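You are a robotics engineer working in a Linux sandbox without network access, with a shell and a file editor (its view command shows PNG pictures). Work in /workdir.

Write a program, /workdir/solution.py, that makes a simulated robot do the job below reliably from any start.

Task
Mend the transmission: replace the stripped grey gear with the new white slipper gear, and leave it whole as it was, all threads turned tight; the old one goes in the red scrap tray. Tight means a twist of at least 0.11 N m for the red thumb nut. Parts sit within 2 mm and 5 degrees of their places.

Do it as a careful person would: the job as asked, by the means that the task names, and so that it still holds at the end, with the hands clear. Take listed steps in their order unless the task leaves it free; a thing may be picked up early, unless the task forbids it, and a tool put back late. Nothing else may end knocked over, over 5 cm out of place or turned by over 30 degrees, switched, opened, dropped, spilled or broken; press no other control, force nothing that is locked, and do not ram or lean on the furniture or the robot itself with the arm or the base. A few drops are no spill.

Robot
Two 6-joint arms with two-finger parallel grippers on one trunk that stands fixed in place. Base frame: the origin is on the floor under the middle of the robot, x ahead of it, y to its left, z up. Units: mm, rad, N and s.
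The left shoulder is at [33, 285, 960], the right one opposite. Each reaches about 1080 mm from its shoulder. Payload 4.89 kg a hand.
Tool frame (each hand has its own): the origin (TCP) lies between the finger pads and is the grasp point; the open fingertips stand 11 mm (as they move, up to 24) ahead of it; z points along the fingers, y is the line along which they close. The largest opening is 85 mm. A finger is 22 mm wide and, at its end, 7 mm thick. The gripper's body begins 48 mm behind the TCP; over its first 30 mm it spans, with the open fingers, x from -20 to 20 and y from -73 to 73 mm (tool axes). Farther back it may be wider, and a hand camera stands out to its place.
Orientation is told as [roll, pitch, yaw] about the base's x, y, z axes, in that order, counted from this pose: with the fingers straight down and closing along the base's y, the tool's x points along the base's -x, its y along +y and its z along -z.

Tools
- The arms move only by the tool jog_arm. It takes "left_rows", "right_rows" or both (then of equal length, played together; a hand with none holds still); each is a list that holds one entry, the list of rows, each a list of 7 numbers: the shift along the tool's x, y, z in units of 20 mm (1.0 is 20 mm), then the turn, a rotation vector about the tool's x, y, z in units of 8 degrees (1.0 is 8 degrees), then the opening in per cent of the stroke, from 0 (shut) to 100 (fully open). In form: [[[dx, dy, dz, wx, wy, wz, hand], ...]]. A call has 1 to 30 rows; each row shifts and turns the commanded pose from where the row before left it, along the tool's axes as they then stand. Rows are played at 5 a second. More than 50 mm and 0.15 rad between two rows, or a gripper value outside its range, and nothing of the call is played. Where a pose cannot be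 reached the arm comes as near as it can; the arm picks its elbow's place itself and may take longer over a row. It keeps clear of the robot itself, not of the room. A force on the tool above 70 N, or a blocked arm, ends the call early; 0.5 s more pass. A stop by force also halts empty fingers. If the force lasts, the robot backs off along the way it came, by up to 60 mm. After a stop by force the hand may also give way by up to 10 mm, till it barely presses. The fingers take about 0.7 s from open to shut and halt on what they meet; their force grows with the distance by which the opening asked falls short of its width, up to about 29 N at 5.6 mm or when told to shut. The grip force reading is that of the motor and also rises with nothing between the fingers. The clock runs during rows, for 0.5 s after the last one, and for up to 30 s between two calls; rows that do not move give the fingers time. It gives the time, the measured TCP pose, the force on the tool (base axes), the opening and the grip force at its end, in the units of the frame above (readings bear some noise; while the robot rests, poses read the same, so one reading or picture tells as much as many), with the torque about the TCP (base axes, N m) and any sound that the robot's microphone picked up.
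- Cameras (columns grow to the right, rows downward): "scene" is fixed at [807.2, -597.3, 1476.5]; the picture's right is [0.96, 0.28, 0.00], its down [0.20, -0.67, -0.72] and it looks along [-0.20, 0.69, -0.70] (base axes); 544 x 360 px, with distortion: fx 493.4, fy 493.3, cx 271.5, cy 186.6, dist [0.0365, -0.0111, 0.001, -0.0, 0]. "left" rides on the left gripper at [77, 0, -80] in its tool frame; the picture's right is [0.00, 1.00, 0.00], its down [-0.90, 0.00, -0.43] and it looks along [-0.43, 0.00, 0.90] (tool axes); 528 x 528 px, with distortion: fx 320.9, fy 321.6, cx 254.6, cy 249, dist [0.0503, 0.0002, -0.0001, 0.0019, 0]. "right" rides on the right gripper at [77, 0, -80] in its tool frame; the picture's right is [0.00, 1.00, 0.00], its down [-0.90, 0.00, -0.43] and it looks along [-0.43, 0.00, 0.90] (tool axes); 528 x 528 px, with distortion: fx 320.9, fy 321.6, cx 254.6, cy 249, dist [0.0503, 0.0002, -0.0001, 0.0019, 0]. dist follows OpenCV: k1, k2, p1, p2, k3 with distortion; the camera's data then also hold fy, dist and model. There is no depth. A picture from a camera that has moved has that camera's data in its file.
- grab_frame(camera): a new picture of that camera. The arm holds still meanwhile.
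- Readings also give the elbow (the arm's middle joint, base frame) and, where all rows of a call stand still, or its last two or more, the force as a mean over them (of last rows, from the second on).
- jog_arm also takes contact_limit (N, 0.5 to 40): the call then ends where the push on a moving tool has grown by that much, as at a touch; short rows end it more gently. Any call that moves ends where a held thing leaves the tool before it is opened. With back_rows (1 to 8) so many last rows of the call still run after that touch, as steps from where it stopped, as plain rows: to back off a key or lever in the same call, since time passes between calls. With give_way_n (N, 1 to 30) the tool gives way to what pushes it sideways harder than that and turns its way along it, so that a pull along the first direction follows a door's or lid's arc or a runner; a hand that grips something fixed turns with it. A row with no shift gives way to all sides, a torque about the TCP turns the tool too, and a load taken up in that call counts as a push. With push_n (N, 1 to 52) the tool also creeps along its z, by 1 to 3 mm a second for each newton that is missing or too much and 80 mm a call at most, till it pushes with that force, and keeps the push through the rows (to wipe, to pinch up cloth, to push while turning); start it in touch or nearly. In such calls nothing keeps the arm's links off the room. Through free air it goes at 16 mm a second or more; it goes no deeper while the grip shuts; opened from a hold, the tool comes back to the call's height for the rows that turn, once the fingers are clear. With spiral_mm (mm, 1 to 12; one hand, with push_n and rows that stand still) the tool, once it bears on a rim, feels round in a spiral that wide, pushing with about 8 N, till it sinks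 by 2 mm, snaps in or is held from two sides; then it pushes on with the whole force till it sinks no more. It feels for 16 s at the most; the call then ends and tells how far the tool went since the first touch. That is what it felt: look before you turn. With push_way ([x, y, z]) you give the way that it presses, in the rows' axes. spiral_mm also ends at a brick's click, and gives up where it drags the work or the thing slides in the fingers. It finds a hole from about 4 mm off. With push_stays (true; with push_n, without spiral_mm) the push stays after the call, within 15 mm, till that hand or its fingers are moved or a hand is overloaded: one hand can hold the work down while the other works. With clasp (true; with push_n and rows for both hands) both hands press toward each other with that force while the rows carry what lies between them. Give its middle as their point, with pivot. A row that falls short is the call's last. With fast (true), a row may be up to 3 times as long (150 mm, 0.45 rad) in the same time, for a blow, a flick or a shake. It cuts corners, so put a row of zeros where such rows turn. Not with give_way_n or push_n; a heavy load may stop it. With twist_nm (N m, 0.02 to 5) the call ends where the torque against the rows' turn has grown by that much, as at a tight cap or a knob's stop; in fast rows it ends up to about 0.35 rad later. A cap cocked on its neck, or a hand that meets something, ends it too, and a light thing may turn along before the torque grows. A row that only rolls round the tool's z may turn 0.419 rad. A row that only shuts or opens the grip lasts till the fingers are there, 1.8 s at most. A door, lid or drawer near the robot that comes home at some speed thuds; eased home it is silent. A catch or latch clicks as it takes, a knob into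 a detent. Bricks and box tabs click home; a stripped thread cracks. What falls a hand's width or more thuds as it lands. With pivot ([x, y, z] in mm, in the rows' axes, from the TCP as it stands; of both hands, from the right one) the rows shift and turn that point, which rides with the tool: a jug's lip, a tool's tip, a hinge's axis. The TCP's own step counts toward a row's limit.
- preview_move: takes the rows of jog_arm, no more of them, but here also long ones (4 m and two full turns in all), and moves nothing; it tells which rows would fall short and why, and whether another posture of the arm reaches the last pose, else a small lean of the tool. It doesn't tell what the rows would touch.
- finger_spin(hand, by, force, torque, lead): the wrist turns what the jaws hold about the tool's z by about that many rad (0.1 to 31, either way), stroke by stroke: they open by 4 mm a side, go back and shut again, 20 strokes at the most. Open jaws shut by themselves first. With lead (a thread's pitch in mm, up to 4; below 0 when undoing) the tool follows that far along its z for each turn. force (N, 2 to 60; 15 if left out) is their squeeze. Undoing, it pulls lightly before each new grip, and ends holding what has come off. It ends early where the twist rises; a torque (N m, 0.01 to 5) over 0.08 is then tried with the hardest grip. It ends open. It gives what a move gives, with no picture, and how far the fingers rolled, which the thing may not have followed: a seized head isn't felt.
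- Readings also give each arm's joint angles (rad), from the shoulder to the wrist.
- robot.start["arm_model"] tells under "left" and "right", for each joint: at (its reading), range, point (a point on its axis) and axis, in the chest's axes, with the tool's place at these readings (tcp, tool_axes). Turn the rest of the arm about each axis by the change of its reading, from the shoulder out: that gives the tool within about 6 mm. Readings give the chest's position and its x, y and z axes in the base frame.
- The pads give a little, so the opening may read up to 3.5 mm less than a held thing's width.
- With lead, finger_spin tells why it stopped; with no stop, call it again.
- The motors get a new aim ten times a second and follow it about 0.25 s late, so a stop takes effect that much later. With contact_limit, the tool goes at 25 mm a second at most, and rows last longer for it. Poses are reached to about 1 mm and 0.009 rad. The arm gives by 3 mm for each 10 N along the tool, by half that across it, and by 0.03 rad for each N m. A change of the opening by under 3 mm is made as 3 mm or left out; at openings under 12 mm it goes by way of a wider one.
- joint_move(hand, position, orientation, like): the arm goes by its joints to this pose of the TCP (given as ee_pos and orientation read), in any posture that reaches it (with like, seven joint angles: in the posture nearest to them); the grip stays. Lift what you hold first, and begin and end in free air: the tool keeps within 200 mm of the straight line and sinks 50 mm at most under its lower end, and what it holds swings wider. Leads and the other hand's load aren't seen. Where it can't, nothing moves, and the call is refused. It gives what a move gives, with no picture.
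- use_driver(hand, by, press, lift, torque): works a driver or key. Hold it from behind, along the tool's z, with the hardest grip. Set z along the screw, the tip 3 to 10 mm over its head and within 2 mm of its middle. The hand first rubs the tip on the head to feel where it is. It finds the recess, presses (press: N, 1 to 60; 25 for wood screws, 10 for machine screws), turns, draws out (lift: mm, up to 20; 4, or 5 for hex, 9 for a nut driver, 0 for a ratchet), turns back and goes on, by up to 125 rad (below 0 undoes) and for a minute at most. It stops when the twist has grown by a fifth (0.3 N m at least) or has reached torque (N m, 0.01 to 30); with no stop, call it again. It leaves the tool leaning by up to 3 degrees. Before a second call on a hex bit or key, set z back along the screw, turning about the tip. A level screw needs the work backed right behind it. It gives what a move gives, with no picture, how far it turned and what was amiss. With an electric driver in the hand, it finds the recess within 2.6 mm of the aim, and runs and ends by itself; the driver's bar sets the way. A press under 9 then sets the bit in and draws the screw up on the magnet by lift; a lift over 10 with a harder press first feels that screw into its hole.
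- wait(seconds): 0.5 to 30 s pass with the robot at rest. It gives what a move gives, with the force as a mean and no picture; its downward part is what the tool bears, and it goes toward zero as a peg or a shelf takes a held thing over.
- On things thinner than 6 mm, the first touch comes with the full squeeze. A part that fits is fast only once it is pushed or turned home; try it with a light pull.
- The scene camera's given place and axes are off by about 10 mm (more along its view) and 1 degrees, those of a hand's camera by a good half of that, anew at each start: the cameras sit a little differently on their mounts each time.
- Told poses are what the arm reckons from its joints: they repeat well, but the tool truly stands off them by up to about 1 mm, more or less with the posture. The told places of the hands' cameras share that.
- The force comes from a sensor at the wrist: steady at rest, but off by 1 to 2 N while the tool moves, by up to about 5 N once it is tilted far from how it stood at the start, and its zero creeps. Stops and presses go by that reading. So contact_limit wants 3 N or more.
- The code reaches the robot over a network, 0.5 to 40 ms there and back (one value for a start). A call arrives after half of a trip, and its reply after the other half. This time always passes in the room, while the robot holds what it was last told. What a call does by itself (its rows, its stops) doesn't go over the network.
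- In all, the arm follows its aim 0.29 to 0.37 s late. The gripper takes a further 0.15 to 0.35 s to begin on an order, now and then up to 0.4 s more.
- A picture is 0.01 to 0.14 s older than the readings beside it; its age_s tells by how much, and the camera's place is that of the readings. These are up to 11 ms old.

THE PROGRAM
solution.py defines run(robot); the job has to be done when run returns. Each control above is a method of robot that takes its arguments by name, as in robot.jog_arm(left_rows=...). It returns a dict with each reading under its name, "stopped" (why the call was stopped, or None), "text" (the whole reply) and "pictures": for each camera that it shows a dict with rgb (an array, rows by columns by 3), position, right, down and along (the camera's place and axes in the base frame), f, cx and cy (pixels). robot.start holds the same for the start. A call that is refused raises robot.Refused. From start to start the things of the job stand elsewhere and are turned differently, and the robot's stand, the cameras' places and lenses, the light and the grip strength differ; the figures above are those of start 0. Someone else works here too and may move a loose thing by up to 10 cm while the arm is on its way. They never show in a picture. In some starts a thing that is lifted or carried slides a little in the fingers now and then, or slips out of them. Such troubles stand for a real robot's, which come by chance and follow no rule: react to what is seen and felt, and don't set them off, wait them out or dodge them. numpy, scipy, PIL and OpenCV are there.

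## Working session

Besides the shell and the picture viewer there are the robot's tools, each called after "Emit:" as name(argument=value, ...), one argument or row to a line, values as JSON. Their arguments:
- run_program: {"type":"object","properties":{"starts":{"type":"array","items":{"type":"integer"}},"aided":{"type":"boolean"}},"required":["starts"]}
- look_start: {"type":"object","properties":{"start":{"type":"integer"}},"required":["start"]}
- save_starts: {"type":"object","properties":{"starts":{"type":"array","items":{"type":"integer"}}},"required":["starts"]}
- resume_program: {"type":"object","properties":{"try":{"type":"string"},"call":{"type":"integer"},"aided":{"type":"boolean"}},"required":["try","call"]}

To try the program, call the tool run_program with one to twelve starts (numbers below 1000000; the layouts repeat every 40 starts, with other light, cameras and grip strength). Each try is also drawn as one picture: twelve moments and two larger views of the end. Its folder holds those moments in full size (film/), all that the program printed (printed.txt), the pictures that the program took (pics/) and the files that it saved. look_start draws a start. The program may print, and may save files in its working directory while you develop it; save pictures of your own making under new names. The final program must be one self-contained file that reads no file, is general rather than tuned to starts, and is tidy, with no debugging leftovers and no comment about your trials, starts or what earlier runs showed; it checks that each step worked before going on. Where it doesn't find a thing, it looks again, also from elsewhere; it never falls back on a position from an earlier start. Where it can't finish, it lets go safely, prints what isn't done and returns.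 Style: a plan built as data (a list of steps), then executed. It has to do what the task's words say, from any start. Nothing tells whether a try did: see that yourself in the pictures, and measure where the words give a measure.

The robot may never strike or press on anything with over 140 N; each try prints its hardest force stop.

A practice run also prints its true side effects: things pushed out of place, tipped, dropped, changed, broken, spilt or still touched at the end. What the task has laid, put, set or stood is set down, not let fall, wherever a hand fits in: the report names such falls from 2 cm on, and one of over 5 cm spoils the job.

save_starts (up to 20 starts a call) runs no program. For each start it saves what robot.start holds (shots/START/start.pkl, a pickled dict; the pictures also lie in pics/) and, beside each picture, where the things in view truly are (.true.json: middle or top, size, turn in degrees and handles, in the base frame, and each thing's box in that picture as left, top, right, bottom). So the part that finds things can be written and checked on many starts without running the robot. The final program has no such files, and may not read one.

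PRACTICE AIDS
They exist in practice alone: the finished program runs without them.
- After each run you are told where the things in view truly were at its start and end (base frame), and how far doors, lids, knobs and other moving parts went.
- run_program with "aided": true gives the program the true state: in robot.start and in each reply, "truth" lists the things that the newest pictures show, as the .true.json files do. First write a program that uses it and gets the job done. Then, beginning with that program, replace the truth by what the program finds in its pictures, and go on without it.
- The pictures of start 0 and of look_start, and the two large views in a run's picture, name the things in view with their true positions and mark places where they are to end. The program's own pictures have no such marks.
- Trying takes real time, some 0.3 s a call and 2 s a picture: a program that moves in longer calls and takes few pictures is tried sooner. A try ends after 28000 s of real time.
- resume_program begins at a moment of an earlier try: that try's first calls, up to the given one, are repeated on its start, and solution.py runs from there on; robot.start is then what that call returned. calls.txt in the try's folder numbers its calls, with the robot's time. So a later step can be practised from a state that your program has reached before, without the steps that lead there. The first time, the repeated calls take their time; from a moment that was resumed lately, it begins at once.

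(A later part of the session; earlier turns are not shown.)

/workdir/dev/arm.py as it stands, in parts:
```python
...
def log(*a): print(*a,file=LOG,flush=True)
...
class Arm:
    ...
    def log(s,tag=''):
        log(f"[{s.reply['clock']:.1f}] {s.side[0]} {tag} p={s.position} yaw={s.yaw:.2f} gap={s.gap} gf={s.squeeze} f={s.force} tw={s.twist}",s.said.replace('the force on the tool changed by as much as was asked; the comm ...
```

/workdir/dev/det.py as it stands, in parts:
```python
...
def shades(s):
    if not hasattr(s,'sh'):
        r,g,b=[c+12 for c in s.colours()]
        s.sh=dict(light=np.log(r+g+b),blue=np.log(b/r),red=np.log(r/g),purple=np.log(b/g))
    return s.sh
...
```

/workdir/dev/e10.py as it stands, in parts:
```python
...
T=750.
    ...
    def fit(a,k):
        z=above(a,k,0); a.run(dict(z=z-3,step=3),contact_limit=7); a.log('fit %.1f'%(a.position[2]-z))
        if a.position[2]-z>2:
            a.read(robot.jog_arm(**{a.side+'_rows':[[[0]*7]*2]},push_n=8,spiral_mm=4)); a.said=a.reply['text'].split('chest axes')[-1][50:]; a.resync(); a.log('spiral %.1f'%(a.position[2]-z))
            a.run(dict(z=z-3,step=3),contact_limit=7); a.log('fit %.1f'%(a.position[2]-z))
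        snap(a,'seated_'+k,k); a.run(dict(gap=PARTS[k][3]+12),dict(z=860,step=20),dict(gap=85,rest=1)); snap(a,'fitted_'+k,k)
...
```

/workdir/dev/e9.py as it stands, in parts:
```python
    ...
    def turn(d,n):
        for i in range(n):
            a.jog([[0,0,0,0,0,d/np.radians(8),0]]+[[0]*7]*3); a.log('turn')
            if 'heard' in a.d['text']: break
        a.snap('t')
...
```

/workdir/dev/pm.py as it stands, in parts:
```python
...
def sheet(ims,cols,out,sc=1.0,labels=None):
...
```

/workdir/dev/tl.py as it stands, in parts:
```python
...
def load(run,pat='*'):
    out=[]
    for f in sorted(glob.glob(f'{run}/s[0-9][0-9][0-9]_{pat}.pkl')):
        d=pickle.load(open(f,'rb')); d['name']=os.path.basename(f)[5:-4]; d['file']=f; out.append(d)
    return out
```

```bash
cd /workdir; for s in 1 2 5 13 18 20; do echo == $s; grep -E "nut on|start|do up|twist|_nut \[|spiral" runs/013_start$s/log.txt | sed -n '/above_nut/,$p' | cut -c1-230; done; cat runs/013_start1/printed.txt | head -20; head -12 runs/013_start1/calls.txt
```

```text
== 1
     59 above_nut [792.0, 85.0, 849.0] -17.0 tilt 0 in tool [ 0.26  0.   20.  ]
[311.0] l nut on 6.3 p=[792.   85.3 855.8] yaw=2.59 gap=20.4 gf=34.3 f=[0.2 0.  0.7] tw=-0.01 stopped in row 9 (left hand): TOUCH
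[315.5] l start p=[792.2  85.3 854.8] yaw=-3.11 gap=20.4 gf=34.8 f=[ 0.9 -0.6 -8.3] tw=0.02 
     60 started_nut [792.0, 85.0, 834.0] 166.0 tilt 0 in tool [-0.25  0.19 20.8 ]
[324.5] l do up p=[792.8  85.4 854.3] yaw=-3.11 gap=20.4 gf=34.4 f=[ 1.5  1.9 -0.5] tw=0.02 
[333.7] l do up p=[792.9  85.4 853. ] yaw=-3.11 gap=20.4 gf=34.8 f=[ 1.6  3.2 -0.4] tw=0.03 
[342.7] l do up p=[792.7  85.2 852.1] yaw=-3.11 gap=20.9 gf=34.8 f=[ 2.1  2.  -0.2] tw=0.04 
[351.9] l do up p=[792.9  85.4 851.3] yaw=-3.11 gap=20.9 gf=34.9 f=[ 2.   2.  -0.3] tw=0.03 
[361.1] l do up p=[792.6  85.4 850.4] yaw=-3.11 gap=20.9 gf=34.6 f=[ 1.   2.  -0.5] tw=0.03 
[369.2] l do up p=[792.   85.3 849.5] yaw=-1.06 gap=20.4 gf=34.5 f=[ 2.  -1.7 -0.5] tw=-0.01 stopped in row 12 (left hand): the torque grew by the amount asked; the commanded pose is now the measured one
     61 snug_nut [792.0, 85.0, 829.0] 136.0 tilt 0 in tool [-0.18 -0.15 20.5 ]
     62 mid_nut [792.0, 85.0, 829.0] 101.0 tilt 0 in tool [ 1.14  0.24 20.6 ]
twist 0.02 [-0.01  0.02  0.05  0.05  0.06  0.12  0.16  0.08  0.06  0.01  0.11  0.14  0.09  0.01  0.11  0.14  0.11  0.09 -0.01  0.15  0.1 ]
     63 tight_nut [792.0, 85.0, 829.0] 98.0 tilt 0 in tool [ 0.38 -0.49 20.4 ]
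     64 fitted_nut [792.0, 85.0, 829.0] 98.0 tilt 0 in tool [-0.06 -0.57 36.3 ]
== 2
     53 above_nut [650.0, 13.0, 850.0] -14.0 tilt 0 in tool [ 0.6  -0.44 18.1 ]
[283.6] l nut on 5.8 p=[651.6  13.6 855.3] yaw=2.44 gap=20.4 gf=38.8 f=[ 0.2 -0.1  1.3] tw=0.0 stopped in row 9 (left hand): TOUCH
[288.1] l start p=[649.   14.6 852. ] yaw=-3.26 gap=20.4 gf=38.5 f=[-3.7  3.4 -8.9] tw=0.0 
     54 started_nut [651.0, 14.0, 835.0] 159.0 tilt 0 in tool [ 2.18  0.43 16.98]
[297.1] l do up p=[651.1  14.6 853.5] yaw=-3.26 gap=20.4 gf=38.4 f=[-1.7  3.4  0.2] tw=0.0 
[306.4] l do up p=[651.   14.5 852.9] yaw=-3.26 gap=20.4 gf=39.2 f=[ 0.5  2.9 -0.2] tw=0.01 
[315.2] l do up p=[651.3  14.3 851.8] yaw=-3.26 gap=20.8 gf=39.6 f=[0.4 3.7 3.1] tw=0.0 
[324.6] l do up p=[651.2  14.4 850.3] yaw=-3.26 gap=20.8 gf=38.6 f=[0.5 1.4 0. ] tw=0.02 
[333.7] l do up p=[651.2  14.3 850.1] yaw=-3.26 gap=20.8 gf=38.5 f=[0.3 3.3 0.1] tw=-0.01 
[343.0] l do up p=[651.4  14.5 848.7] yaw=-3.09 gap=20.8 gf=39.3 f=[-0.2  0.3  0.4] tw=-0.1 stopped in row 15 (left hand): the torque grew by the amount asked; the commanded pose is now the measured one
     55 snug_nut [651.0, 14.0, 829.0] 5.0 tilt 0 in tool [-0.51  0.6  19.69]
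     56 mid_nut [651.0, 14.0, 829.0] -27.0 tilt 0 in tool [-0.45 -1.31 19.89]
twist -0.01 [0.   0.09 0.14 0.13 0.17 0.19 0.18 0.12 0.07 0.13 0.25 0.   0.12 0.11 0.18 0.21 0.19 0.11 0.1  0.24 0.18]
     57 tight_nut [651.0, 14.0, 829.0] -31.0 tilt 0 in tool [ 0.55 -0.83 19.3 ]
     58 fitted_nut [651.0, 14.0, 829.0] -31.0 tilt 0 in tool [-0.22 -0.23 36.5 ]
== 5
     53 above_nut [687.0, -21.0, 849.0] -107.0 tilt 2 in tool [-0.6  0.1 19.1]
[277.8] r nut on 5.4 p=[685.8 -20.4 854.9] yaw=3.24 gap=20.4 gf=36.0 f=[ 0.  -0.1  1.4] tw=-0.02 stopped in row 9 (right hand): TOUCH
[282.2] r start p=[685.8 -20.1 854.1] yaw=-2.46 gap=20.4 gf=35.5 f=[-1.7  1.6 -6.1] tw=0.03 
     54 started_nut [686.0, -21.0, 834.0] 113.0 tilt 0 in tool [-0.35  0.82 20.1 ]
[291.2] r do up p=[686.5 -19.6 853.2] yaw=-2.46 gap=20.4 gf=35.6 f=[ 0.1  2.9 -0.6] tw=-0.01 
[300.5] r do up p=[686.3 -19.8 852.3] yaw=-2.46 gap=20.4 gf=35.5 f=[-0.8  3.1 -0.2] tw=0.02 
[310.2] r do up p=[685.9 -19.8 851.3] yaw=-2.46 gap=20.9 gf=36.1 f=[-0.3  3.  -0.2] tw=0.01 
[319.1] r do up p=[686.3 -19.8 850.8] yaw=-2.46 gap=20.9 gf=35.9 f=[-0.1  2.4 -0.2] tw=-0.03 
[327.9] r do up p=[686.  -20.  849.6] yaw=-2.46 gap=20.9 gf=35.8 f=[-1.   2.7 -0.7] tw=0.0 
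[336.3] r do up p=[684.9 -20.2 849.1] yaw=-0.19 gap=20.9 gf=35.4 f=[-0.2 -1.  -0.1] tw=-0.09 stopped in row 11 (right hand): the torque grew by the amount asked; the commanded pose is now the measured one
     55 snug_nut [686.0, -21.0, 829.0] 79.0 tilt 0 in tool [-1.29 -0.54 20.1 ]
     56 mid_nut [686.0, -21.0, 829.0] 43.0 tilt 0 in tool [ 0.3  0.1 19.4]
twist -0.02 [0.02 0.06 0.04 0.11 0.13 0.13 0.26 0.14 0.13 0.04 0.1  0.16 0.14 0.08 0.07 0.2  0.19 0.09 0.06 0.07 0.14]
     57 tight_nut [686.0, -21.0, 829.0] 40.0 tilt 0 in tool [ 0.18 -0.81 19.4 ]
     58 fitted_nut [686.0, -21.0, 829.0] 39.0 tilt 0 in tool [ 0.03  0.03 35.8 ]
== 13
     56 above_nut [720.0, 85.0, 848.0] -80.0 tilt 0 in tool [ 0.58 -0.06 20.3 ]
[281.0] l nut on 6.3 p=[720.7  84.8 855.8] yaw=2.56 gap=20.4 gf=33.5 f=[0.  0.1 0.9] tw=0.01 stopped in row 8 (left hand): TOUCH
[285.5] l start p=[720.8  84.9 854.9] yaw=-3.14 gap=20.4 gf=32.8 f=[ 2.8 -2.8 -6.3] tw=0.01 
     57 started_nut [721.0, 85.0, 834.0] 103.0 tilt 0 in tool [ 0.24 -0.24 20.9 ]
[294.8] l do up p=[720.1  84.8 854. ] yaw=-3.14 gap=20.4 gf=32.8 f=[ 1.4 -1.7 -0.4] tw=0.03 
[303.8] l do up p=[720.8  84.6 853.3] yaw=-3.14 gap=20.4 gf=32.5 f=[ 0.1 -0.4 -0.4] tw=0.02 
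[314.3] l do up p=[720.1  84.6 852.3] yaw=-3.14 gap=20.4 gf=33.3 f=[-0.7  0.3  0.3] tw=0.02 
[323.4] l do up p=[720.2  84.9 851.3] yaw=-3.14 gap=20.9 gf=32.6 f=[ 2.6 -1.4 -0.7] tw=0.03 
[332.0] l do up p=[720.5  85.  850.4] yaw=-3.14 gap=20.9 gf=32.9 f=[ 2.  -2.5 -0.7] tw=0.04 
[340.1] l do up p=[720.8  85.3 850. ] yaw=-0.96 gap=20.9 gf=32.7 f=[-2.3  3.   0.8] tw=-0.04 stopped in row 12 (left hand): the torque grew by the amount asked; the commanded pose is now the measured one
     58 snug_nut [721.0, 85.0, 829.0] 74.0 tilt 0 in tool [-0.36 -0.05 21.  ]
     59 mid_nut [721.0, 85.0, 829.0] 37.0 tilt 0 in tool [-0.9   0.08 20.3 ]
twist 0.02 [-0.01  0.03  0.03  0.02  0.06  0.09  0.14  0.1   0.09  0.08  0.16  0.12  0.08  0.02  0.11  0.12  0.14  0.    0.02  0.15  0.15]
     60 tight_nut [721.0, 85.0, 829.0] 34.0 tilt 0 in tool [ 0.17  0.35 20.2 ]
     61 fitted_nut [721.0, 85.0, 829.0] 34.0 tilt 0 in tool [ 0.67  0.95 35.79]
== 18
     59 above_nut [686.0, 50.0, 848.0] -50.0 tilt 0 in tool [ 0.5   0.76 19.4 ]
[283.5] l nut on 5.5 p=[685.6  48.9 855. ] yaw=2.50 gap=20.4 gf=36.9 f=[ 0.7 -0.6 -2.6] tw=-0.1 stopped in row 9 (left hand): TOUCH
[287.9] l start p=[685.5  48.9 854.1] yaw=-3.20 gap=20.4 gf=36.7 f=[  1.2  -0.6 -13.1] tw=-0.01 
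     60 started_nut [686.0, 49.0, 835.0] 130.0 tilt 0 in tool [ 0.53 -0.09 19.1 ]
[296.9] l do up p=[685.7  49.1 855.1] yaw=-3.20 gap=20.4 gf=37.0 f=[-0.4 -0.1  0.4] tw=0.01 
[306.4] l do up p=[685.4  49.  853.9] yaw=-3.20 gap=20.4 gf=37.1 f=[0.  0.4 0.1] tw=0.0 
[315.4] l do up p=[685.4  49.  853.4] yaw=-3.20 gap=20.7 gf=37.0 f=[ 0.5 -0.3 -0.1] tw=0.01 
[324.2] l do up p=[685.6  49.  852.1] yaw=-3.20 gap=20.7 gf=37.3 f=[-0.1  1.1  0.3] tw=0.01 
[333.2] l do up p=[685.7  49.  851.1] yaw=-3.20 gap=20.7 gf=36.3 f=[-0.5  0.1  0.3] tw=0.02 
[341.1] l do up p=[685.3  49.1 850.5] yaw=-1.04 gap=20.4 gf=37.1 f=[-1.4 -0.3  0.4] tw=-0.05 stopped in row 12 (left hand): the torque grew by the amount asked; the commanded pose is now the measured one
     61 snug_nut [686.0, 49.0, 829.0] 103.0 tilt 0 in tool [-0.38  0.6  21.5 ]
     62 mid_nut [686.0, 49.0, 829.0] 63.0 tilt 0 in tool [-0.22 -0.84 21.  ]
twist 0.0 [0.03 0.02 0.08 0.09 0.09 0.1  0.17 0.11 0.06 0.02 0.13 0.02 0.07 0.01 0.09 0.2  0.09 0.02 0.03 0.1  0.08]
     63 tight_nut [686.0, 49.0, 829.0] 60.0 tilt 0 in tool [-0.34  0.01 21.  ]
     64 fitted_nut [686.0, 49.0, 829.0] 60.0 tilt 0 in tool [-0.1   0.04 35.8 ]
== 20
     59 above_nut [819.0, 0.0, 848.0] -106.0 tilt 2 in tool [ 0.2 -0.4 20.2]
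[307.8] l nut on 6.0 p=[820.    0.  855.5] yaw=2.50 gap=20.3 gf=36.7 f=[0.3 0.8 1.2] tw=0.03 stopped in row 9 (left hand): TOUCH
[312.2] l start p=[820.4  -0.1 854.3] yaw=-3.20 gap=20.3 gf=36.7 f=[-0.2 -0.3 -6.7] tw=0.04 
     60 started_nut [820.0, 0.0, 834.0] 71.0 tilt 0 in tool [-0.45 -0.08 20.3 ]
[321.7] l do up p=[819.9  -0.  853.3] yaw=-3.20 gap=20.3 gf=36.5 f=[-0.2  2.4  1.9] tw=0.05 
[331.2] l do up p=[820.2  -0.1 852.3] yaw=-3.20 gap=20.3 gf=36.4 f=[0.  1.1 1.4] tw=0.03 
[341.6] l do up p=[820.1   0.  851.3] yaw=-3.20 gap=20.9 gf=36.9 f=[0.  0.8 1.2] tw=0.04 
[350.5] l do up p=[820.3   0.1 850.6] yaw=-3.20 gap=20.9 gf=36.8 f=[0.  0.2 1. ] tw=0.05 
[359.6] l do up p=[820.3  -0.  849.7] yaw=-3.20 gap=20.9 gf=36.8 f=[-0.1  0.5  1.1] tw=0.02 
[368.0] l do up p=[820.   -0.2 849.1] yaw=-1.11 gap=20.3 gf=37.1 f=[0.3 0.  1.1] tw=0.01 stopped in row 12 (left hand): the torque grew by the amount asked; the commanded pose is now the measured one
     61 snug_nut [820.0, 0.0, 829.0] 41.0 tilt 0 in tool [ 0.24  0.09 20.1 ]
     62 mid_nut [820.0, 0.0, 829.0] 4.0 tilt 0 in tool [-0.23  0.11 19.9 ]
twist 0.03 [0.04 0.02 0.04 0.05 0.12 0.13 0.23 0.15 0.1  0.04 0.09 0.17 0.21 0.09 0.07 0.14 0.14 0.08 0.03 0.09 0.16]
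     63 tight_nut [820.0, 0.0, 829.0] 0.0 tilt 0 in tool [-0.08  0.28 19.6 ]
     64 fitted_nut [820.0, 0.0, 829.0] 0.0 tilt 0 in tool [-0.03  0.19 36.2 ]
1 2.1 s jog_arm
2 4.6 s jog_arm
3 4.6 s grab_frame
4 6.3 s jog_arm
5 6.3 s grab_frame
6 8.8 s jog_arm
7 8.9 s grab_frame
8 10.2 s jog_arm
9 10.2 s grab_frame
10 12.7 s jog_arm
11 12.7 s grab_frame
12 14.4 s jog_arm
```

```bash
cd /workdir/dev; cat > v1.py <<'E'
from collections import namedtuple

import cv2
import numpy as np
from scipy.optimize import least_squares
from scipy.spatial.transform import Rotation

BENCH = 750.0
Ring = namedtuple("Ring", "shade radius height sign half", defaults=[0])
FAR, NEAR = 1, -1


class Shot:
    """A picture with its camera. A hand's camera is placed from the TCP by its mount: a shift and a turn."""

    def __init__(self, picture, anchor=None, mount=None):
        self.told_axes = Rotation.from_matrix([picture["right"], picture["down"], picture["along"]]).as_matrix()
        self.anchor = np.array(picture["position"] if anchor is None else anchor, float)
        self.told_mount = np.r_[self.told_axes @ (picture["position"] - self.anchor), 0, 0, 0]
        self.focal = np.array([picture["f"], picture.get("fy", picture["f"])], float)
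        self.middle = np.array([picture["cx"], picture["cy"]], float)
        self.dist = np.array(picture.get("dist", np.zeros(5)), float)
        self.place(self.told_mount if mount is None else mount)
        red, green, blue = cv2.split(cv2.GaussianBlur(np.array(picture["rgb"], np.float32), (0, 0), 0.7) + 12)
        self.shades = {"light": np.log(red + green + blue), "red": np.log(red / green),
                       "blue": np.log(blue / red), "purple": np.log(blue / green)}
        self.masks = {"wood": (red > 1.02 * green) & (red < 1.55 * green) & (green > 1.05 * blue)
                      & (green < 1.75 * blue) & (red > 55),
                      "purple": (blue > 1.4 * green) & (red > 1.1 * green) & (blue > 0.9 * red) & (blue > 60),
                      "red": (red > 1.7 * green) & (red > 1.6 * blue) & (green < 1.3 * blue)}

    def place(self, mount):
        self.position = self.anchor + self.told_axes.T @ mount[:3]
        self.axes = Rotation.from_rotvec(mount[3:]).as_matrix() @ self.told_axes

    def project(self, points):
        q = (points - self.position) @ self.axes.T
        depth = np.maximum(q[..., 2], 1.0)
        x, y = np.clip(q[..., 0] / depth, -2, 2), np.clip(q[..., 1] / depth, -2, 2)
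        k1, k2, p1, p2, k3 = self.dist
        r = x * x + y * y
        scale = 1 + r * (k1 + r * (k2 + r * k3))
        bent = np.stack([x * scale + 2 * p1 * x * y + p2 * (r + 2 * x * x),
                         y * scale + 2 * p2 * x * y + p1 * (r + 2 * y * y)], -1)
        return bent * self.focal + self.middle

    def on_plane(self, pixels, z):
        """Where the rays through these pixels meet the level plane at height z."""
        flat = ((np.array(pixels, float) - self.middle) / self.focal).reshape(-1, 1, 2)
        flat = cv2.undistortPoints(flat, np.eye(3), self.dist).reshape(-1, 2)
        rays = np.c_[flat, np.ones(len(flat))] @ self.axes
        return self.position + rays * ((z - self.position[2]) / np.minimum(rays[:, 2], -1e-3))[:, None]

    def sample(self, image, grid):
        """The image's values at a grid of points in the room (0 outside the picture)."""
        pixels = self.project(grid).astype(np.float32)
        return cv2.remap(np.asarray(image, np.float32), pixels[..., 0], pixels[..., 1], cv2.INTER_LINEAR)


def level_grid(centre, cells, cell, z):
    """A level square of points, so many cells to each side of the centre."""
    steps = np.arange(-cells, cells + 1) * cell
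    x, y = np.meshgrid(centre[0] + steps, centre[1] + steps, indexing="ij")
    return np.dstack([x, y, np.full(x.shape, float(z))])


def heading(angle):
    return np.array([np.cos(angle), np.sin(angle)])


def likeness(shot, rings, centre, z, cells, cell, width):
    """For each place of a grid, how well the rings' edges would lie on edges of the picture (1 at best)."""
    places = level_grid(centre, cells, cell, z)[..., :2]
    sight = (places - shot.position[:2]).astype(np.float32)
    size, count = len(places), 32
    score = np.zeros((size, size), np.float32)
    for ring in rings:
        border = int((ring.radius + width) / cell) + 1
        flat = shot.sample(shot.shades[ring.shade], level_grid(centre, cells + border, cell, z + ring.height))
        for angle in np.arange(count) * 2 * np.pi / count:
            (a, b), (c, d) = (border + np.rint((ring.radius + side) / cell * heading(angle)).astype(int)
                              for side in (-width, width))
            step = ring.sign * (flat[a:a + size, b:b + size] - flat[c:c + size, d:d + size])
            step /= np.sqrt(step * step + 0.015)
            score += step if not ring.half else 2 * step * (ring.half * (sight @ heading(angle)) > 0)
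    return places, score / (count * len(rings))


def find_rings(shot, rings, centre, z, span, allowed=None):
    """The middle of the round thing, within span of the centre, whose bottom is at z; and how like it looks."""
    pixel = np.linalg.norm(shot.position - [*centre, z]) / shot.focal[0]
    if span > 2.5:
        cell = float(np.clip(pixel, 1.0, 1.5))
        places, score = likeness(shot, rings, centre, z, int(span / cell) + 1, cell, 1.3 * cell)
        if allowed:
            score[~allowed(places)] = -1
        centre = places.reshape(-1, 2)[score.argmax()]
    places, score = likeness(shot, rings, centre, z, int(min(span, 2.5) / 0.2), 0.2, min(1.5 * pixel, 2.0))
    weight = np.maximum(score - 0.85 * score.max(), 0).ravel() + 1e-9
    return weight @ places.reshape(-1, 2) / weight.sum(), float(score.max())


def blobs(shot, colour, z, least):
    """The patches of a colour, largest first, each as the points that it covers in the level plane at z."""
    mask = cv2.morphologyEx(shot.masks[colour].astype(np.uint8), cv2.MORPH_OPEN, np.ones((3, 3)))
    count, labels = cv2.connectedComponents(cv2.dilate(mask, np.ones((5, 5))))
    found = []
    for label in range(1, count):
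        rows, columns = np.nonzero((labels == label) & (mask > 0))
        points = shot.on_plane(np.c_[columns, rows], z)[:, :2].astype(np.float32)
        area = cv2.contourArea(cv2.convexHull(points))
        if least < area < 20 * least:
            found.append((area, points))
    return [points for _, points in sorted(found, key=lambda item: -item[0])]


def find_motor_plate(shot):
    """The middle of the transmission's purple plate, or None."""
    found = blobs(shot, "purple", BENCH + 39, 1200)
    return np.array(cv2.minAreaRect(found[0])[0]) if found else None


def find_tray(shot):
    """The scrap tray's middle, the heading of its long sides and how far its size is off; or None."""
    fits = []
    for points in blobs(shot, "red", BENCH + 13, 3000):
        middle, (a, b), angle = cv2.minAreaRect(points)
        angle = np.radians(angle if a > b else angle + 90)
        sight = (middle - shot.position[:2]) / (shot.position[2] - BENCH)
        misfit = max(abs(max(a, b) - 104 - 20 * abs(sight @ heading(angle))),
                     abs(min(a, b) - 84 - 20 * abs(sight @ heading(angle + np.pi / 2))))
        fits.append((np.array(middle), angle, misfit))
    return min(fits, key=lambda fit: fit[2], default=None)


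def summit(score):
    """The place of a map's highest value, to a fraction of a cell, and that value (-1 if on the border)."""
    i, j = np.unravel_index(np.argmax(score), score.shape)
    if not (0 < i < score.shape[0] - 1 and 0 < j < score.shape[1] - 1):
        return np.array([i, j], float), -1.0
    around = score[i - 1:i + 2, j - 1:j + 2].astype(float)
    slope = np.array([around[2, 1] - around[0, 1], around[1, 2] - around[1, 0]]) / 2
    cross = (around[2, 2] + around[0, 0] - around[0, 2] - around[2, 0]) / 4
    curve = np.array([[around[2, 1] + around[0, 1] - 2 * around[1, 1] - 1e-9, cross],
                      [cross, around[1, 2] + around[1, 0] - 2 * around[1, 1] - 1e-9]])
    return np.array([i, j]) - np.clip(np.linalg.pinv(curve) @ slope, -1, 1), float(score[i, j])


def grain_matches(shots, centre, search):
    """For each two pictures, the pairs of pixels that show the same bit of the bench's grain."""
    cell, size = 0.8, 16
    grid = level_grid(centre, 280, cell, BENCH)
    grain, usable = [], []
    for shot in shots:
        flat = shot.sample(shot.shades["light"], grid)
        grain.append(cv2.GaussianBlur(flat, (0, 0), 0.8) - cv2.GaussianBlur(flat, (0, 0), 5))
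        near = np.linalg.norm(grid[..., :2] - shot.position[:2], axis=-1) < 1.3 * (shot.position[2] - BENCH)
        usable.append(cv2.blur(shot.sample(shot.masks["wood"], grid) * near, (2 * size + 12,) * 2) > 0.97)
    span = size + search
    spots = [(i, j) for i in range(span, len(grid) - span, 24) for j in range(span, len(grid) - span, 24)]
    matches = []
    for a in range(len(shots)):
        for b in range(a):
            pairs = []
            for i, j in spots:
                if usable[a][i, j] and usable[b][i, j]:
                    peak, best = summit(cv2.matchTemplate(grain[b][i - span:i + span + 1, j - span:j + span + 1],
                                                          grain[a][i - size:i + size + 1, j - size:j + size + 1],
                                                          cv2.TM_CCOEFF_NORMED))
                    if best > 0.5:
                        pairs.append([grid[i, j], grid[i, j] + [*((peak - search) * cell), 0]])
            if pairs:
                pairs = np.array(pairs)
                matches.append((shots[a], shots[b], shots[a].project(pairs[:, 0]), shots[b].project(pairs[:, 1])))
    return matches


def calibrate(shots, centre):
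    """The camera's mount that makes the bench's grain agree between the pictures; None if none does."""
    told = shots[0].told_mount
    spread = np.array([6.0] * 3 + [0.012] * 3)

    def misfit(trial, matches):
        for shot in shots:
            shot.place(trial)
        gaps = [(a.on_plane(p, BENCH) - b.on_plane(q, BENCH))[:, :2].ravel() for a, b, p, q in matches]
        return np.concatenate(gaps + [0.1 * (trial - told) / spread])

    mount = told
    for search, tolerance in ((36, 1.0), (5, 0.2), (3, 0.15)):
        matches = grain_matches(shots, centre, search)
        if sum(len(match[2]) for match in matches) < 60:
            return None
        mount = least_squares(misfit, mount, args=(matches,), loss="cauchy", f_scale=tolerance, x_scale=spread).x
        rest = np.median(np.abs(misfit(mount, matches)))
    return mount if rest < 0.35 and np.all(np.abs(mount - told) < 5 * spread) else None
E
cat > t9.py <<'E'
from v1 import *; from tl import *; import json
NEW=[Ring('blue',11.9,8,-1),Ring('blue',7,8,1),Ring('light',2.8,8,-1),Ring('light',26.2,8,1)]
for n in range(40):
    st=pickle.load(open(f'../shots/{n}/start.pkl','rb')); T={}
    for f in glob.glob(f'../shots/{n}/pics/*.true.json'):
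        j=json.load(open(f)); 
        for t in (j if isinstance(j,list) else j.get('things',j.get('truth'))):
            if 'centre' in t or 'top' in t: T[t['name']]=np.array(t.get('centre',t.get('top')))[:2]
    c=T.get('stripped grey gear',T.get('clear gear cover')); out='%2d'%n
    for cam in('scene','left','right'):
        s=Shot(st['pictures'][cam]); p=find_motor_plate(s); tr=find_tray(s); g,sc=find_rings(s,NEW,c,750,350)
        f=lambda p,q:'  -' if p is None else '  ?' if q is None else '%3.0f'%np.linalg.norm(p-q)
        out+=' | %s plate %s tray %s (%s) gear %s %.2f'%(cam[0],f(p,c),f(tr and tr[0],T.get('red scrap tray')),'  ' if tr is None else '%2.0f'%tr[2],f(g,T.get('white slipper gear')),sc)
    print(out)
E
time python3 t9.py
```

```text
 0 | s plate  39 tray   8 ( 2) gear   7 0.76 | l plate  23 tray   3 ( 2) gear   4 0.85 | r plate  19 tray   4 ( 6) gear   5 0.72
 1 | s plate  18 tray  20 (10) gear  15 0.84 | l plate  30 tray   6 (16) gear 479 0.48 | r plate   - tray   - (  ) gear   5 0.42
 2 | s plate  34 tray  13 ( 7) gear  10 0.84 | l plate  11 tray   - (  ) gear  23 0.68 | r plate  13 tray   4 ( 3) gear  11 0.81
 3 | s plate  22 tray  25 ( 2) gear  25 0.92 | l plate   8 tray  26 (31) gear   5 0.92 | r plate  25 tray  12 ( 7) gear   8 0.92
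 4 | s plate   7 tray  12 ( 5) gear  15 0.74 | l plate   - tray   6 ( 1) gear   6 0.86 | r plate  25 tray  10 ( 2) gear   7 0.79
 5 | s plate  36 tray   9 ( 5) gear  10 0.88 | l plate  23 tray   - (  ) gear   2 0.73 | r plate  29 tray   3 ( 5) gear   2 0.94
 6 | s plate  16 tray   6 ( 2) gear   6 0.90 | l plate  19 tray   7 ( 2) gear   2 0.84 | r plate  27 tray  20 (13) gear   9 0.85
 7 | s plate  18 tray  14 ( 3) gear  19 0.72 | l plate  19 tray   7 ( 3) gear   8 0.80 | r plate   - tray   - (  ) gear  10 0.92
 8 | s plate  33 tray  41 ( 3) gear  36 0.59 | l plate  16 tray  11 ( 1) gear  85 0.36 | r plate  34 tray   0 ( 4) gear 176 0.35
 9 | s plate  45 tray  27 ( 4) gear  27 0.80 | l plate  22 tray   4 ( 4) gear   5 0.65 | r plate  14 tray   9 ( 9) gear   9 0.78
10 | s plate  44 tray  15 ( 2) gear  16 0.74 | l plate   - tray   - (  ) gear 445 0.45 | r plate  21 tray   - (  ) gear   5 0.88
11 | s plate  20 tray  16 ( 4) gear   8 0.82 | l plate  28 tray  16 ( 0) gear  16 0.81 | r plate   7 tray  40 (45) gear 135 0.60
12 | s plate  36 tray  11 ( 5) gear   7 0.86 | l plate   9 tray   7 ( 2) gear 198 0.40 | r plate  10 tray  42 (40) gear   4 0.90
13 | s plate  40 tray  23 ( 2) gear  21 0.85 | l plate  29 tray  19 (17) gear   6 0.84 | r plate  28 tray   - (  ) gear   2 0.86
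14 | s plate  25 tray  10 ( 1) gear  13 0.57 | l plate  38 tray  18 ( 5) gear 104 0.37 | r plate  14 tray  10 ( 5) gear   9 0.71
15 | s plate  49 tray  15 ( 1) gear  18 0.82 | l plate  18 tray  33 (43) gear 144 0.37 | r plate  25 tray   6 ( 2) gear   9 0.84
16 | s plate  19 tray   9 ( 2) gear   9 0.87 | l plate  32 tray   6 ( 1) gear  11 0.88 | r plate  15 tray  44 (47) gear   3 0.90
17 | s plate  45 tray  34 ( 5) gear  17 0.83 | l plate  23 tray   2 ( 3) gear 123 0.40 | r plate  33 tray  14 ( 6) gear  10 0.70
18 | s plate  34 tray  13 ( 3) gear  14 0.84 | l plate   3 tray   9 ( 2) gear   9 0.85 | r plate   - tray   7 ( 2) gear   9 0.86
19 | s plate  45 tray  19 ( 3) gear  17 0.89 | l plate  25 tray   5 ( 0) gear 241 0.41 | r plate  11 tray   3 ( 2) gear 129 0.48
20 | s plate  32 tray  24 ( 4) gear  20 0.80 | l plate  26 tray   2 ( 0) gear   4 0.86 | r plate  17 tray   - (  ) gear   6 0.93
21 | s plate  11 tray   8 ( 6) gear   7 0.78 | l plate   7 tray   4 ( 1) gear 113 0.42 | r plate  22 tray  14 ( 4) gear  10 0.93
22 | s plate   7 tray  14 ( 2) gear   3 0.85 | l plate  21 tray   4 ( 2) gear 137 0.39 | r plate   5 tray  14 ( 2) gear  10 0.87
23 | s plate  35 tray   9 ( 2) gear   9 0.78 | l plate  20 tray   5 ( 3) gear   4 0.86 | r plate  31 tray   - (  ) gear   5 0.91
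24 | s plate  26 tray  15 ( 4) gear  11 0.70 | l plate  25 tray  14 ( 2) gear  12 0.89 | r plate  28 tray  42 (30) gear  13 0.71
25 | s plate  43 tray  13 ( 2) gear  17 0.79 | l plate  12 tray  10 ( 4) gear 121 0.42 | r plate   - tray   - (  ) gear   7 0.74
26 | s plate  30 tray   9 ( 1) gear  11 0.82 | l plate   5 tray   4 ( 0) gear 116 0.40 | r plate  15 tray   2 ( 5) gear   6 0.80
27 | s plate  32 tray  19 ( 3) gear  22 0.86 | l plate  29 tray   6 ( 3) gear 140 0.39 | r plate  12 tray   4 ( 2) gear   3 0.93
28 | s plate  53 tray  17 ( 2) gear  19 0.85 | l plate  24 tray   8 ( 3) gear 130 0.45 | r plate  12 tray   2 ( 1) gear   4 0.78
29 | s plate   4 tray  38 ( 6) gear  34 0.82 | l plate  29 tray  26 (20) gear 118 0.40 | r plate  21 tray   8 ( 6) gear   1 0.81
30 | s plate  23 tray  13 ( 3) gear  10 0.67 | l plate  10 tray   4 (20) gear 249 0.36 | r plate  20 tray   - (  ) gear   2 0.91
31 | s plate   8 tray   4 ( 2) gear   1 0.86 | l plate  35 tray  16 (22) gear  12 0.43 | r plate   - tray   6 ( 2) gear   8 0.86
32 | s plate  26 tray  21 ( 3) gear  13 0.70 | l plate  10 tray  15 ( 4) gear 164 0.46 | r plate   8 tray  11 ( 9) gear 225 0.33
33 | s plate  34 tray  24 (12) gear  16 0.68 | l plate   - tray   - (  ) gear 245 0.35 | r plate  30 tray   - (  ) gear  12 0.87
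34 | s plate  32 tray   5 ( 2) gear   2 0.89 | l plate   5 tray   5 ( 2) gear 143 0.45 | r plate   - tray   - (  ) gear   8 0.87
35 | s plate  10 tray  10 ( 3) gear  13 0.69 | l plate  18 tray  10 ( 4) gear 341 0.36 | r plate  16 tray   - (  ) gear   9 0.88
36 | s plate  32 tray  12 ( 5) gear  10 0.75 | l plate  26 tray   8 ( 4) gear 334 0.32 | r plate  11 tray  12 ( 3) gear 192 0.47
37 | s plate  14 tray  11 ( 2) gear  13 0.79 | l plate  32 tray   7 ( 3) gear 149 0.37 | r plate   - tray   - (  ) gear   7 0.74
38 | s plate   1 tray  13 ( 0) gear  15 0.83 | l plate   1 tray   1 ( 2) gear   6 0.84 | r plate   1 tray   - (  ) gear  12 0.84
39 | s plate  26 tray   8 ( 3) gear   7 0.88 | l plate  11 tray   3 ( 4) gear   8 0.90 | r plate  18 tray   - (  ) gear   5 0.92
real	0m14.832s
user	0m12.550s
sys	0m2.730s
```

```bash
cd /workdir/dev; cat > t10.py <<'E'
from v1 import *; from tl import *
FIX={}
for run in sorted(glob.glob('../runs/013*')):
    A=load(run)
    for side in('left','right'):
        D=[d for d in A if d['side']==side and d['name'].startswith('cal')]
        if not D: continue
        X=[d for d in A if d['side']==side and d['name'].startswith(('far_','parked_nut','parked_old'))][:3]
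        S=[Shot(d['pic'],d['p']) for d in D+X]; t=time.time()
        f=calibrate(S,D[0]['truth']['stripped grey gear']['centre'][:2]); FIX[os.path.basename(run),side]=f; print(run,side,(f-S[0].told_mount)*[1,1,1,1e3,1e3,1e3],time.time()-t)
pickle.dump(FIX,open('mount.pkl','wb'))
E
python3 t10.py
cat > t11.py <<'E'
from v1 import *; from tl import *
FIX=pickle.load(open('mount.pkl','rb'))
TAN=[Ring('blue',11.9,52,-1),Ring('blue',7,52,1)]
L=dict(
 covered=[Ring('red',10.1,84.5,1),Ring('purple',27.5,52,-1)],
 nutonly=[Ring('red',10.1,84.5,1)],
 cover=[Ring('purple',32,45,-1),Ring('light',16.5,87.5,1)],
 nut=[Ring('red',10.1,84.5,1,FAR),Ring('red',10.1,74,1,NEAR),Ring('light',10.1,84.5,1,NEAR)],
 spring=[Ring('red',6.6,73.7,-1,FAR),Ring('red',6.6,62,-1,NEAR),Ring('red',3.3,73.7,1)],
 plate=[Ring('light',13.9,55,1)],
 rim=[Ring('purple',26.5,52,-1,FAR),Ring('purple',26.5,44,-1,NEAR)],
 old=TAN+[Ring('light',11.9,52,1)],
 new=TAN+[Ring('light',11.9,52,-1)],
 bare=[Ring('purple',14,44,-1),Ring('light',14,44,1)],
)
states=['cal0','cal1','cal3','cal5','on_cover','on_nut','on_spring','on_plate','on_old','bare','fitted_new','fitted_plate','fitted_spring','fitted_nut','fitted_cover']
R={}
for run in sorted(glob.glob('../runs/013*')):
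    A=load(run); main=A[0]['side']; S=lambda d:Shot(d['pic'],d['p'],FIX[os.path.basename(run),d['side']])
    c0=A[0]['truth']['stripped grey gear']['centre'][:2]
    ref={}
    for d in A:
        if d['name'] in('on_old','fitted_new'): ref[d['side']]=find_rings(S(d),TAN,c0,750,5)[0]
    print(run,{k:v-c0 for k,v in ref.items()})
    seen=set()
    for d in A:
        if d['name'] in states and d['name'] not in seen:
            seen.add(d['name']); s=S(d); c=ref[d['side']]
            for k in L:
                p,sc=find_rings(s,L[k],c,750,2.5); R.setdefault((d['name'],k),[]).append([*(d['R'][:2,:2].T@(p-c)),sc])
print(' '*14,*['%-11s'%k for k in L])
for n in states:
    print('%-14s'%n,*['%4.2f-%4.2f  '%(np.array(R[n,k])[:,2].min(),np.array(R[n,k])[:,2].max()) for k in L])
for n,k in[('cal0','covered'),('cal1','covered'),('cal3','covered'),('cal5','covered'),('on_cover','covered'),('cal5','nutonly'),('on_cover','nutonly'),('on_nut','nut'),('on_nut','rim'),('on_spring','spring'),('on_plate','plate'),('bare','bare'),('fitted_new','new'),('fitted_plate','rim'),('fitted_spring','spring'),('fitted_nut','nut')]:
    r=np.array(R[n,k]); print(n,k,'x',r[:,0],'y',r[:,1])
E
python3 t11.py
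```

```text
../runs/013_start1 left [ -3.52   2.96  -6.29  -3.13   3.47 -11.22] 3.2098336219787598
../runs/013_start1 right [ 1.3  -0.43  2.05  8.26 -0.77 -2.57] 1.6487326622009277
../runs/013_start13 left [ -1.37  -0.37 -10.38  -8.62  -1.17  12.28] 3.088050365447998
../runs/013_start18 left [-5.92  3.03 11.03  4.39  0.4   8.93] 2.923708915710449
../runs/013_start18 right [  3.4    2.89   3.56   5.53 -10.8    5.94] 1.6815454959869385
../runs/013_start2 left [-3.24  9.25 -8.82  3.63 -2.67  3.65] 2.815366506576538
../runs/013_start20 left [-0.14  1.19 -2.82 -4.23 -7.    1.51] 3.138518810272217
../runs/013_start20 right [ 2.    2.91  0.81  2.13 -4.03  1.09] 1.5609655380249023
../runs/013_start5 right [0.9  1.98 2.32 1.45 2.78 8.63] 3.280010938644409
../runs/013_start1 {'left': array([0.34, 0.26]), 'right': array([-0.15,  0.02])}
../runs/013_start13 {'left': array([ 0.57, -0.27])}
../runs/013_start18 {'left': array([-1.16,  0.38]), 'right': array([0.49, 0.25])}
../runs/013_start2 {'left': array([-1.04,  0.62])}
../runs/013_start20 {'left': array([-0.11,  0.4 ]), 'right': array([0.5 , 0.33])}
../runs/013_start5 {'right': array([-0.58,  0.6 ])}
               covered     nutonly     cover       nut         spring      plate       rim         old         new         bare       
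cal0           0.44-0.83   0.16-0.97   0.60-0.82   0.27-0.78   -0.13-0.18   0.45-0.60   0.69-0.74   0.10-0.26   -0.08-0.10   0.22-0.37  
cal1           0.74-0.86   0.83-0.96   0.54-0.65   0.67-0.83   0.10-0.23   0.57-0.66   0.72-0.80   0.16-0.30   -0.11-0.07   0.27-0.37  
cal3           0.55-0.62   0.69-0.80   0.55-0.61   0.53-0.64   0.27-0.33   0.59-0.61   0.48-0.52   0.12-0.28   0.03-0.17   0.02-0.25  
cal5           0.68-0.71   0.88-0.96   0.46-0.64   0.78-0.86   0.30-0.35   0.62-0.67   0.54-0.69   0.17-0.31   0.15-0.24   0.11-0.30  
on_cover       0.60-0.68   0.79-0.95   0.39-0.57   0.68-0.82   0.27-0.34   0.56-0.66   0.53-0.63   0.10-0.29   0.14-0.22   0.07-0.25  
on_nut         0.71-0.82   0.80-0.88   0.06-0.14   0.90-0.94   0.33-0.40   0.63-0.70   0.70-0.82   0.26-0.31   0.17-0.24   0.11-0.25  
on_spring      0.33-0.50   -0.04-0.20   0.12-0.22   -0.02-0.08   0.72-0.80   0.80-0.86   0.79-0.96   0.15-0.30   0.16-0.20   0.11-0.33  
on_plate       0.37-0.51   -0.10-0.17   0.13-0.22   -0.00-0.22   0.09-0.22   0.91-0.94   0.79-0.96   0.19-0.32   0.06-0.13   0.09-0.29  
on_old         0.30-0.43   -0.09-0.11   0.11-0.27   0.09-0.27   0.08-0.20   0.46-0.61   0.78-0.96   0.81-0.85   0.31-0.34   0.29-0.59  
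bare           -0.01-0.18   0.03-0.35   0.01-0.08   0.06-0.21   0.15-0.24   0.30-0.34   -0.04-0.25   0.26-0.39   0.04-0.08   0.73-0.81  
fitted_new     0.37-0.53   -0.04-0.18   0.20-0.28   0.09-0.27   0.10-0.16   -0.08-0.16   0.83-0.96   0.25-0.31   0.83-0.86   0.09-0.14  
fitted_plate   0.37-0.53   -0.09-0.15   0.22-0.34   0.00-0.24   0.07-0.13   0.48-0.85   0.80-0.95   0.09-0.23   0.07-0.13   0.01-0.08  
fitted_spring  0.34-0.53   -0.05-0.21   0.20-0.29   -0.03-0.10   0.78-0.83   0.30-0.63   0.80-0.95   0.06-0.21   0.15-0.20   0.05-0.14  
fitted_nut     0.81-0.86   0.81-0.94   0.13-0.20   0.77-0.82   0.30-0.41   0.16-0.43   0.78-0.83   0.06-0.18   0.21-0.26   -0.01-0.08  
fitted_cover   0.72-0.77   0.79-0.96   0.42-0.66   0.70-0.85   0.24-0.31   0.20-0.45   0.54-0.68   0.08-0.22   0.15-0.27   0.03-0.11  
cal0 covered x [0.73 0.99 1.08 1.64 0.53 2.07] y [-0.02 -0.47 -0.33  0.07  0.16 -0.12]
cal1 covered x [ 0.64  0.72  0.58  0.79 -0.34  0.55] y [ 0.   -0.12  0.38  0.13  0.09  0.26]
cal3 covered x [0.6  1.03 0.82 0.8  0.8  0.97] y [ 0.4   0.71  0.08  0.76 -0.22  0.11]
cal5 covered x [ 0.69  1.24  0.24  1.22 -0.03  0.82] y [-0.01 -0.26 -0.17  0.02  0.05 -0.48]
on_cover covered x [ 0.73  0.84 -0.08  1.38 -0.05  0.4 ] y [-0.08 -0.28  0.16 -0.03 -0.25 -0.43]
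cal5 nutonly x [-0.1   0.48 -0.33  0.63 -0.52 -0.08] y [ 0.19  0.03 -0.14 -0.   -0.14 -0.09]
on_cover nutonly x [ 0.12  0.19 -0.42  0.53 -0.41 -0.18] y [ 0.03  0.04  0.08  0.11 -0.37 -0.22]
on_nut nut x [-0.56 -0.03 -0.84 -0.14 -0.91 -0.33] y [ 0.41  0.29 -0.31  0.29 -0.24  0.2 ]
on_nut rim x [0.54 1.12 0.41 1.02 0.   0.88] y [ 0.01 -0.48 -0.41 -0.24 -0.06 -0.22]
on_spring spring x [-0.3  -0.44 -0.38  0.53 -0.4  -0.45] y [-0.03 -0.42 -0.2   0.03 -0.51  0.26]
on_plate plate x [-0.18  0.34 -0.33  0.03 -0.62 -0.17] y [ 0.04 -0.41 -0.17 -0.26  0.22 -0.03]
bare bare x [-0.21  0.43 -0.04  0.13  0.15  0.02] y [-0.1  -0.19  0.15  0.26 -0.09 -0.01]
fitted_new new x [-0.11 -0.08 -0.03 -0.05  0.   -0.14] y [-0.03 -0.01  0.02 -0.01  0.02  0.01]
fitted_plate rim x [0.77 0.78 0.38 0.84 0.68 0.81] y [-0.35 -0.39 -0.94 -0.36 -0.1  -0.21]
fitted_spring spring x [ 0.71  0.54 -0.62  0.69 -0.58  0.75] y [-0.04 -0.04 -0.2  -0.3   0.07 -0.29]
fitted_nut nut x [-0.5  -0.15 -0.85  0.12 -0.72 -0.05] y [ 0.19  0.2  -0.01  0.34 -0.5   0.25]
```

```bash
cd /workdir/dev; cat > t12.py <<'E'
from v1 import *; from tl import *; from pm import sheet
FIX=pickle.load(open('mount.pkl','rb'))
N=dict(cover='clear gear cover',nut='red thumb nut',spring='green slipper spring',plate='silver pressure plate',old='stripped grey gear',new='white slipper gear')
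TAN=[Ring('blue',11.9,8,-1),Ring('blue',7,8,1)]
L=dict(
 new=TAN+[Ring('light',11.9,8,-1),Ring('light',26.2,8,1)],
 old=TAN+[Ring('light',11.9,8,1),Ring('light',7,8,-1)],
 plate=[Ring('light',2.8,9.5,-1),Ring('blue',14.2,3,1),Ring('light',13.9,3,1)],
 spring=[Ring('light',3.2,11.7,-1),Ring('red',6.6,11.7,-1,FAR),Ring('red',6.6,0,-1,NEAR)],
 nut=[Ring('light',2.8,10.5,-1),Ring('red',10.1,10.5,1,FAR),Ring('red',10.1,0,1,NEAR)],
 cover=[Ring('blue',16.5,48.5,1),Ring('light',16.5,48.5,1),Ring('blue',31.75,14,1,NEAR),Ring('blue',31.75,14,1)],
)
if __name__=='__main__':
  R={k:([],[]) for k in L}
  for run in sorted(glob.glob('../runs/013*')):
    for d in load(run):
        if not d['name'].startswith(('far_','cal0','cal1','parked_')): continue
        s=Shot(d['pic'],d['p'],FIX[os.path.basename(run),d['side']])
        for k in L:
            t=d['truth'].get(N[k]); c=np.array(t['centre']); onb=c[2]<(780 if k=='cover' else 765)
            px=s.project(c); vis=onb and (30<px).all() and px[0]<498 and px[1]<290 and np.abs(c[:2]-d['p'][:2]).max()<140
            z=750+(k=='old')*4
            if vis:
                p,sc=find_rings(s,L[k],c[:2]+[3.3,2.2],z,12); R[k][0].append((sc,np.linalg.norm(p-c[:2]),d['file']))
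            p,sc=find_rings(s,L[k],d['p'][:2],750,150,allowed=lambda P:(np.linalg.norm(P-c[:2],axis=-1)>(25 if onb else -1)))
            R[k][1].append((sc,s.project(np.array([*p,755])),d['file']))
  ims=[];lab=[]
  for k in L:
    a=sorted(R[k][0],key=lambda r:r[0]); b=sorted(R[k][1],key=lambda r:-r[0])
    print(k,'true n',len(a),'low',[(round(r[0],2),round(r[1],1),r[2][16:-4]) for r in a[:4]],'max err',max(r[1] for r in a).round(1)); print('    false',[round(r[0],2) for r in b[:12]])
    for r in b[:6]:
        im=np.pad(pickle.load(open(r[2],'rb'))['pic']['rgb'],((300,300),(300,300),(0,0))); x,y=np.clip(r[1].astype(int)+300,80,1040); im=im[y-80:y+80,x-80:x+80].copy(); cv2.drawMarker(im,(80,80),(0,255,255),0,8); ims.append(im); lab.append('%s %.2f'%(k,r[0]))
  sheet(ims,6,'/tmp/a.png',1,lab)
E
time python3 t12.py
```

```text
new true n 11 low [(0.81, np.float64(1.6), 't2/s010_parked_cover'), (0.82, np.float64(1.3), 't2/s028_far_new'), (0.85, np.float64(1.9), 't2/s002_cal1'), (0.87, np.float64(0.7), 't18/s034_far_new')] max err 1.9
    false [0.52, 0.51, 0.49, 0.49, 0.49, 0.48, 0.48, 0.47, 0.47, 0.47, 0.47, 0.46]
old true n 13 low [(0.9, np.float64(2.0), 't1/s026_parked_old'), (0.91, np.float64(1.0), 't2/s026_parked_old'), (0.93, np.float64(1.2), 't5/s026_parked_old'), (0.93, np.float64(0.2), 't20/s026_parked_old')] max err 2.5
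    false [0.49, 0.49, 0.47, 0.47, 0.47, 0.44, 0.43, 0.41, 0.39, 0.38, 0.38, 0.37]
plate true n 18 low [(0.84, np.float64(0.7), 't13/s022_parked_plate'), (0.85, np.float64(1.5), 't18/s041_far_plate'), (0.89, np.float64(1.0), 't2/s035_far_plate'), (0.89, np.float64(1.1), 't18/s022_parked_plate')] max err 1.5
    false [0.59, 0.58, 0.56, 0.56, 0.56, 0.54, 0.53, 0.53, 0.53, 0.52, 0.52, 0.52]
spring true n 18 low [(0.98, np.float64(0.9), 't2/s042_far_spring'), (0.98, np.float64(0.8), 't2/s018_parked_spring'), (0.98, np.float64(1.1), 't1/s028_cal1'), (0.98, np.float64(1.4), 't18/s018_parked_spring')] max err 1.4
    false [0.88, 0.85, 0.82, 0.73, 0.72, 0.72, 0.71, 0.67, 0.67, 0.66, 0.65, 0.65]
nut true n 24 low [(0.86, np.float64(0.4), 't18/s022_parked_plate'), (0.94, np.float64(1.0), 't2/s014_parked_nut'), (0.97, np.float64(1.1), 't2/s049_far_nut'), (0.98, np.float64(0.6), 't5/s049_far_nut')] max err 1.1
    false [0.79, 0.78, 0.73, 0.71, 0.71, 0.7, 0.7, 0.69, 0.69, 0.68, 0.67, 0.66]
cover true n 20 low [(0.47, np.float64(2.3), 't2/s028_far_new'), (0.52, np.float64(0.9), 't1/s028_cal1'), (0.56, np.float64(0.9), 't2/s010_parked_cover'), (0.57, np.float64(1.0), 't2/s059_far_cover')] max err 2.3
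    false [0.58, 0.49, 0.47, 0.4, 0.39, 0.38, 0.37, 0.37, 0.36, 0.36, 0.36, 0.36]
real	0m28.875s
user	0m24.593s
sys	0m5.382s
```

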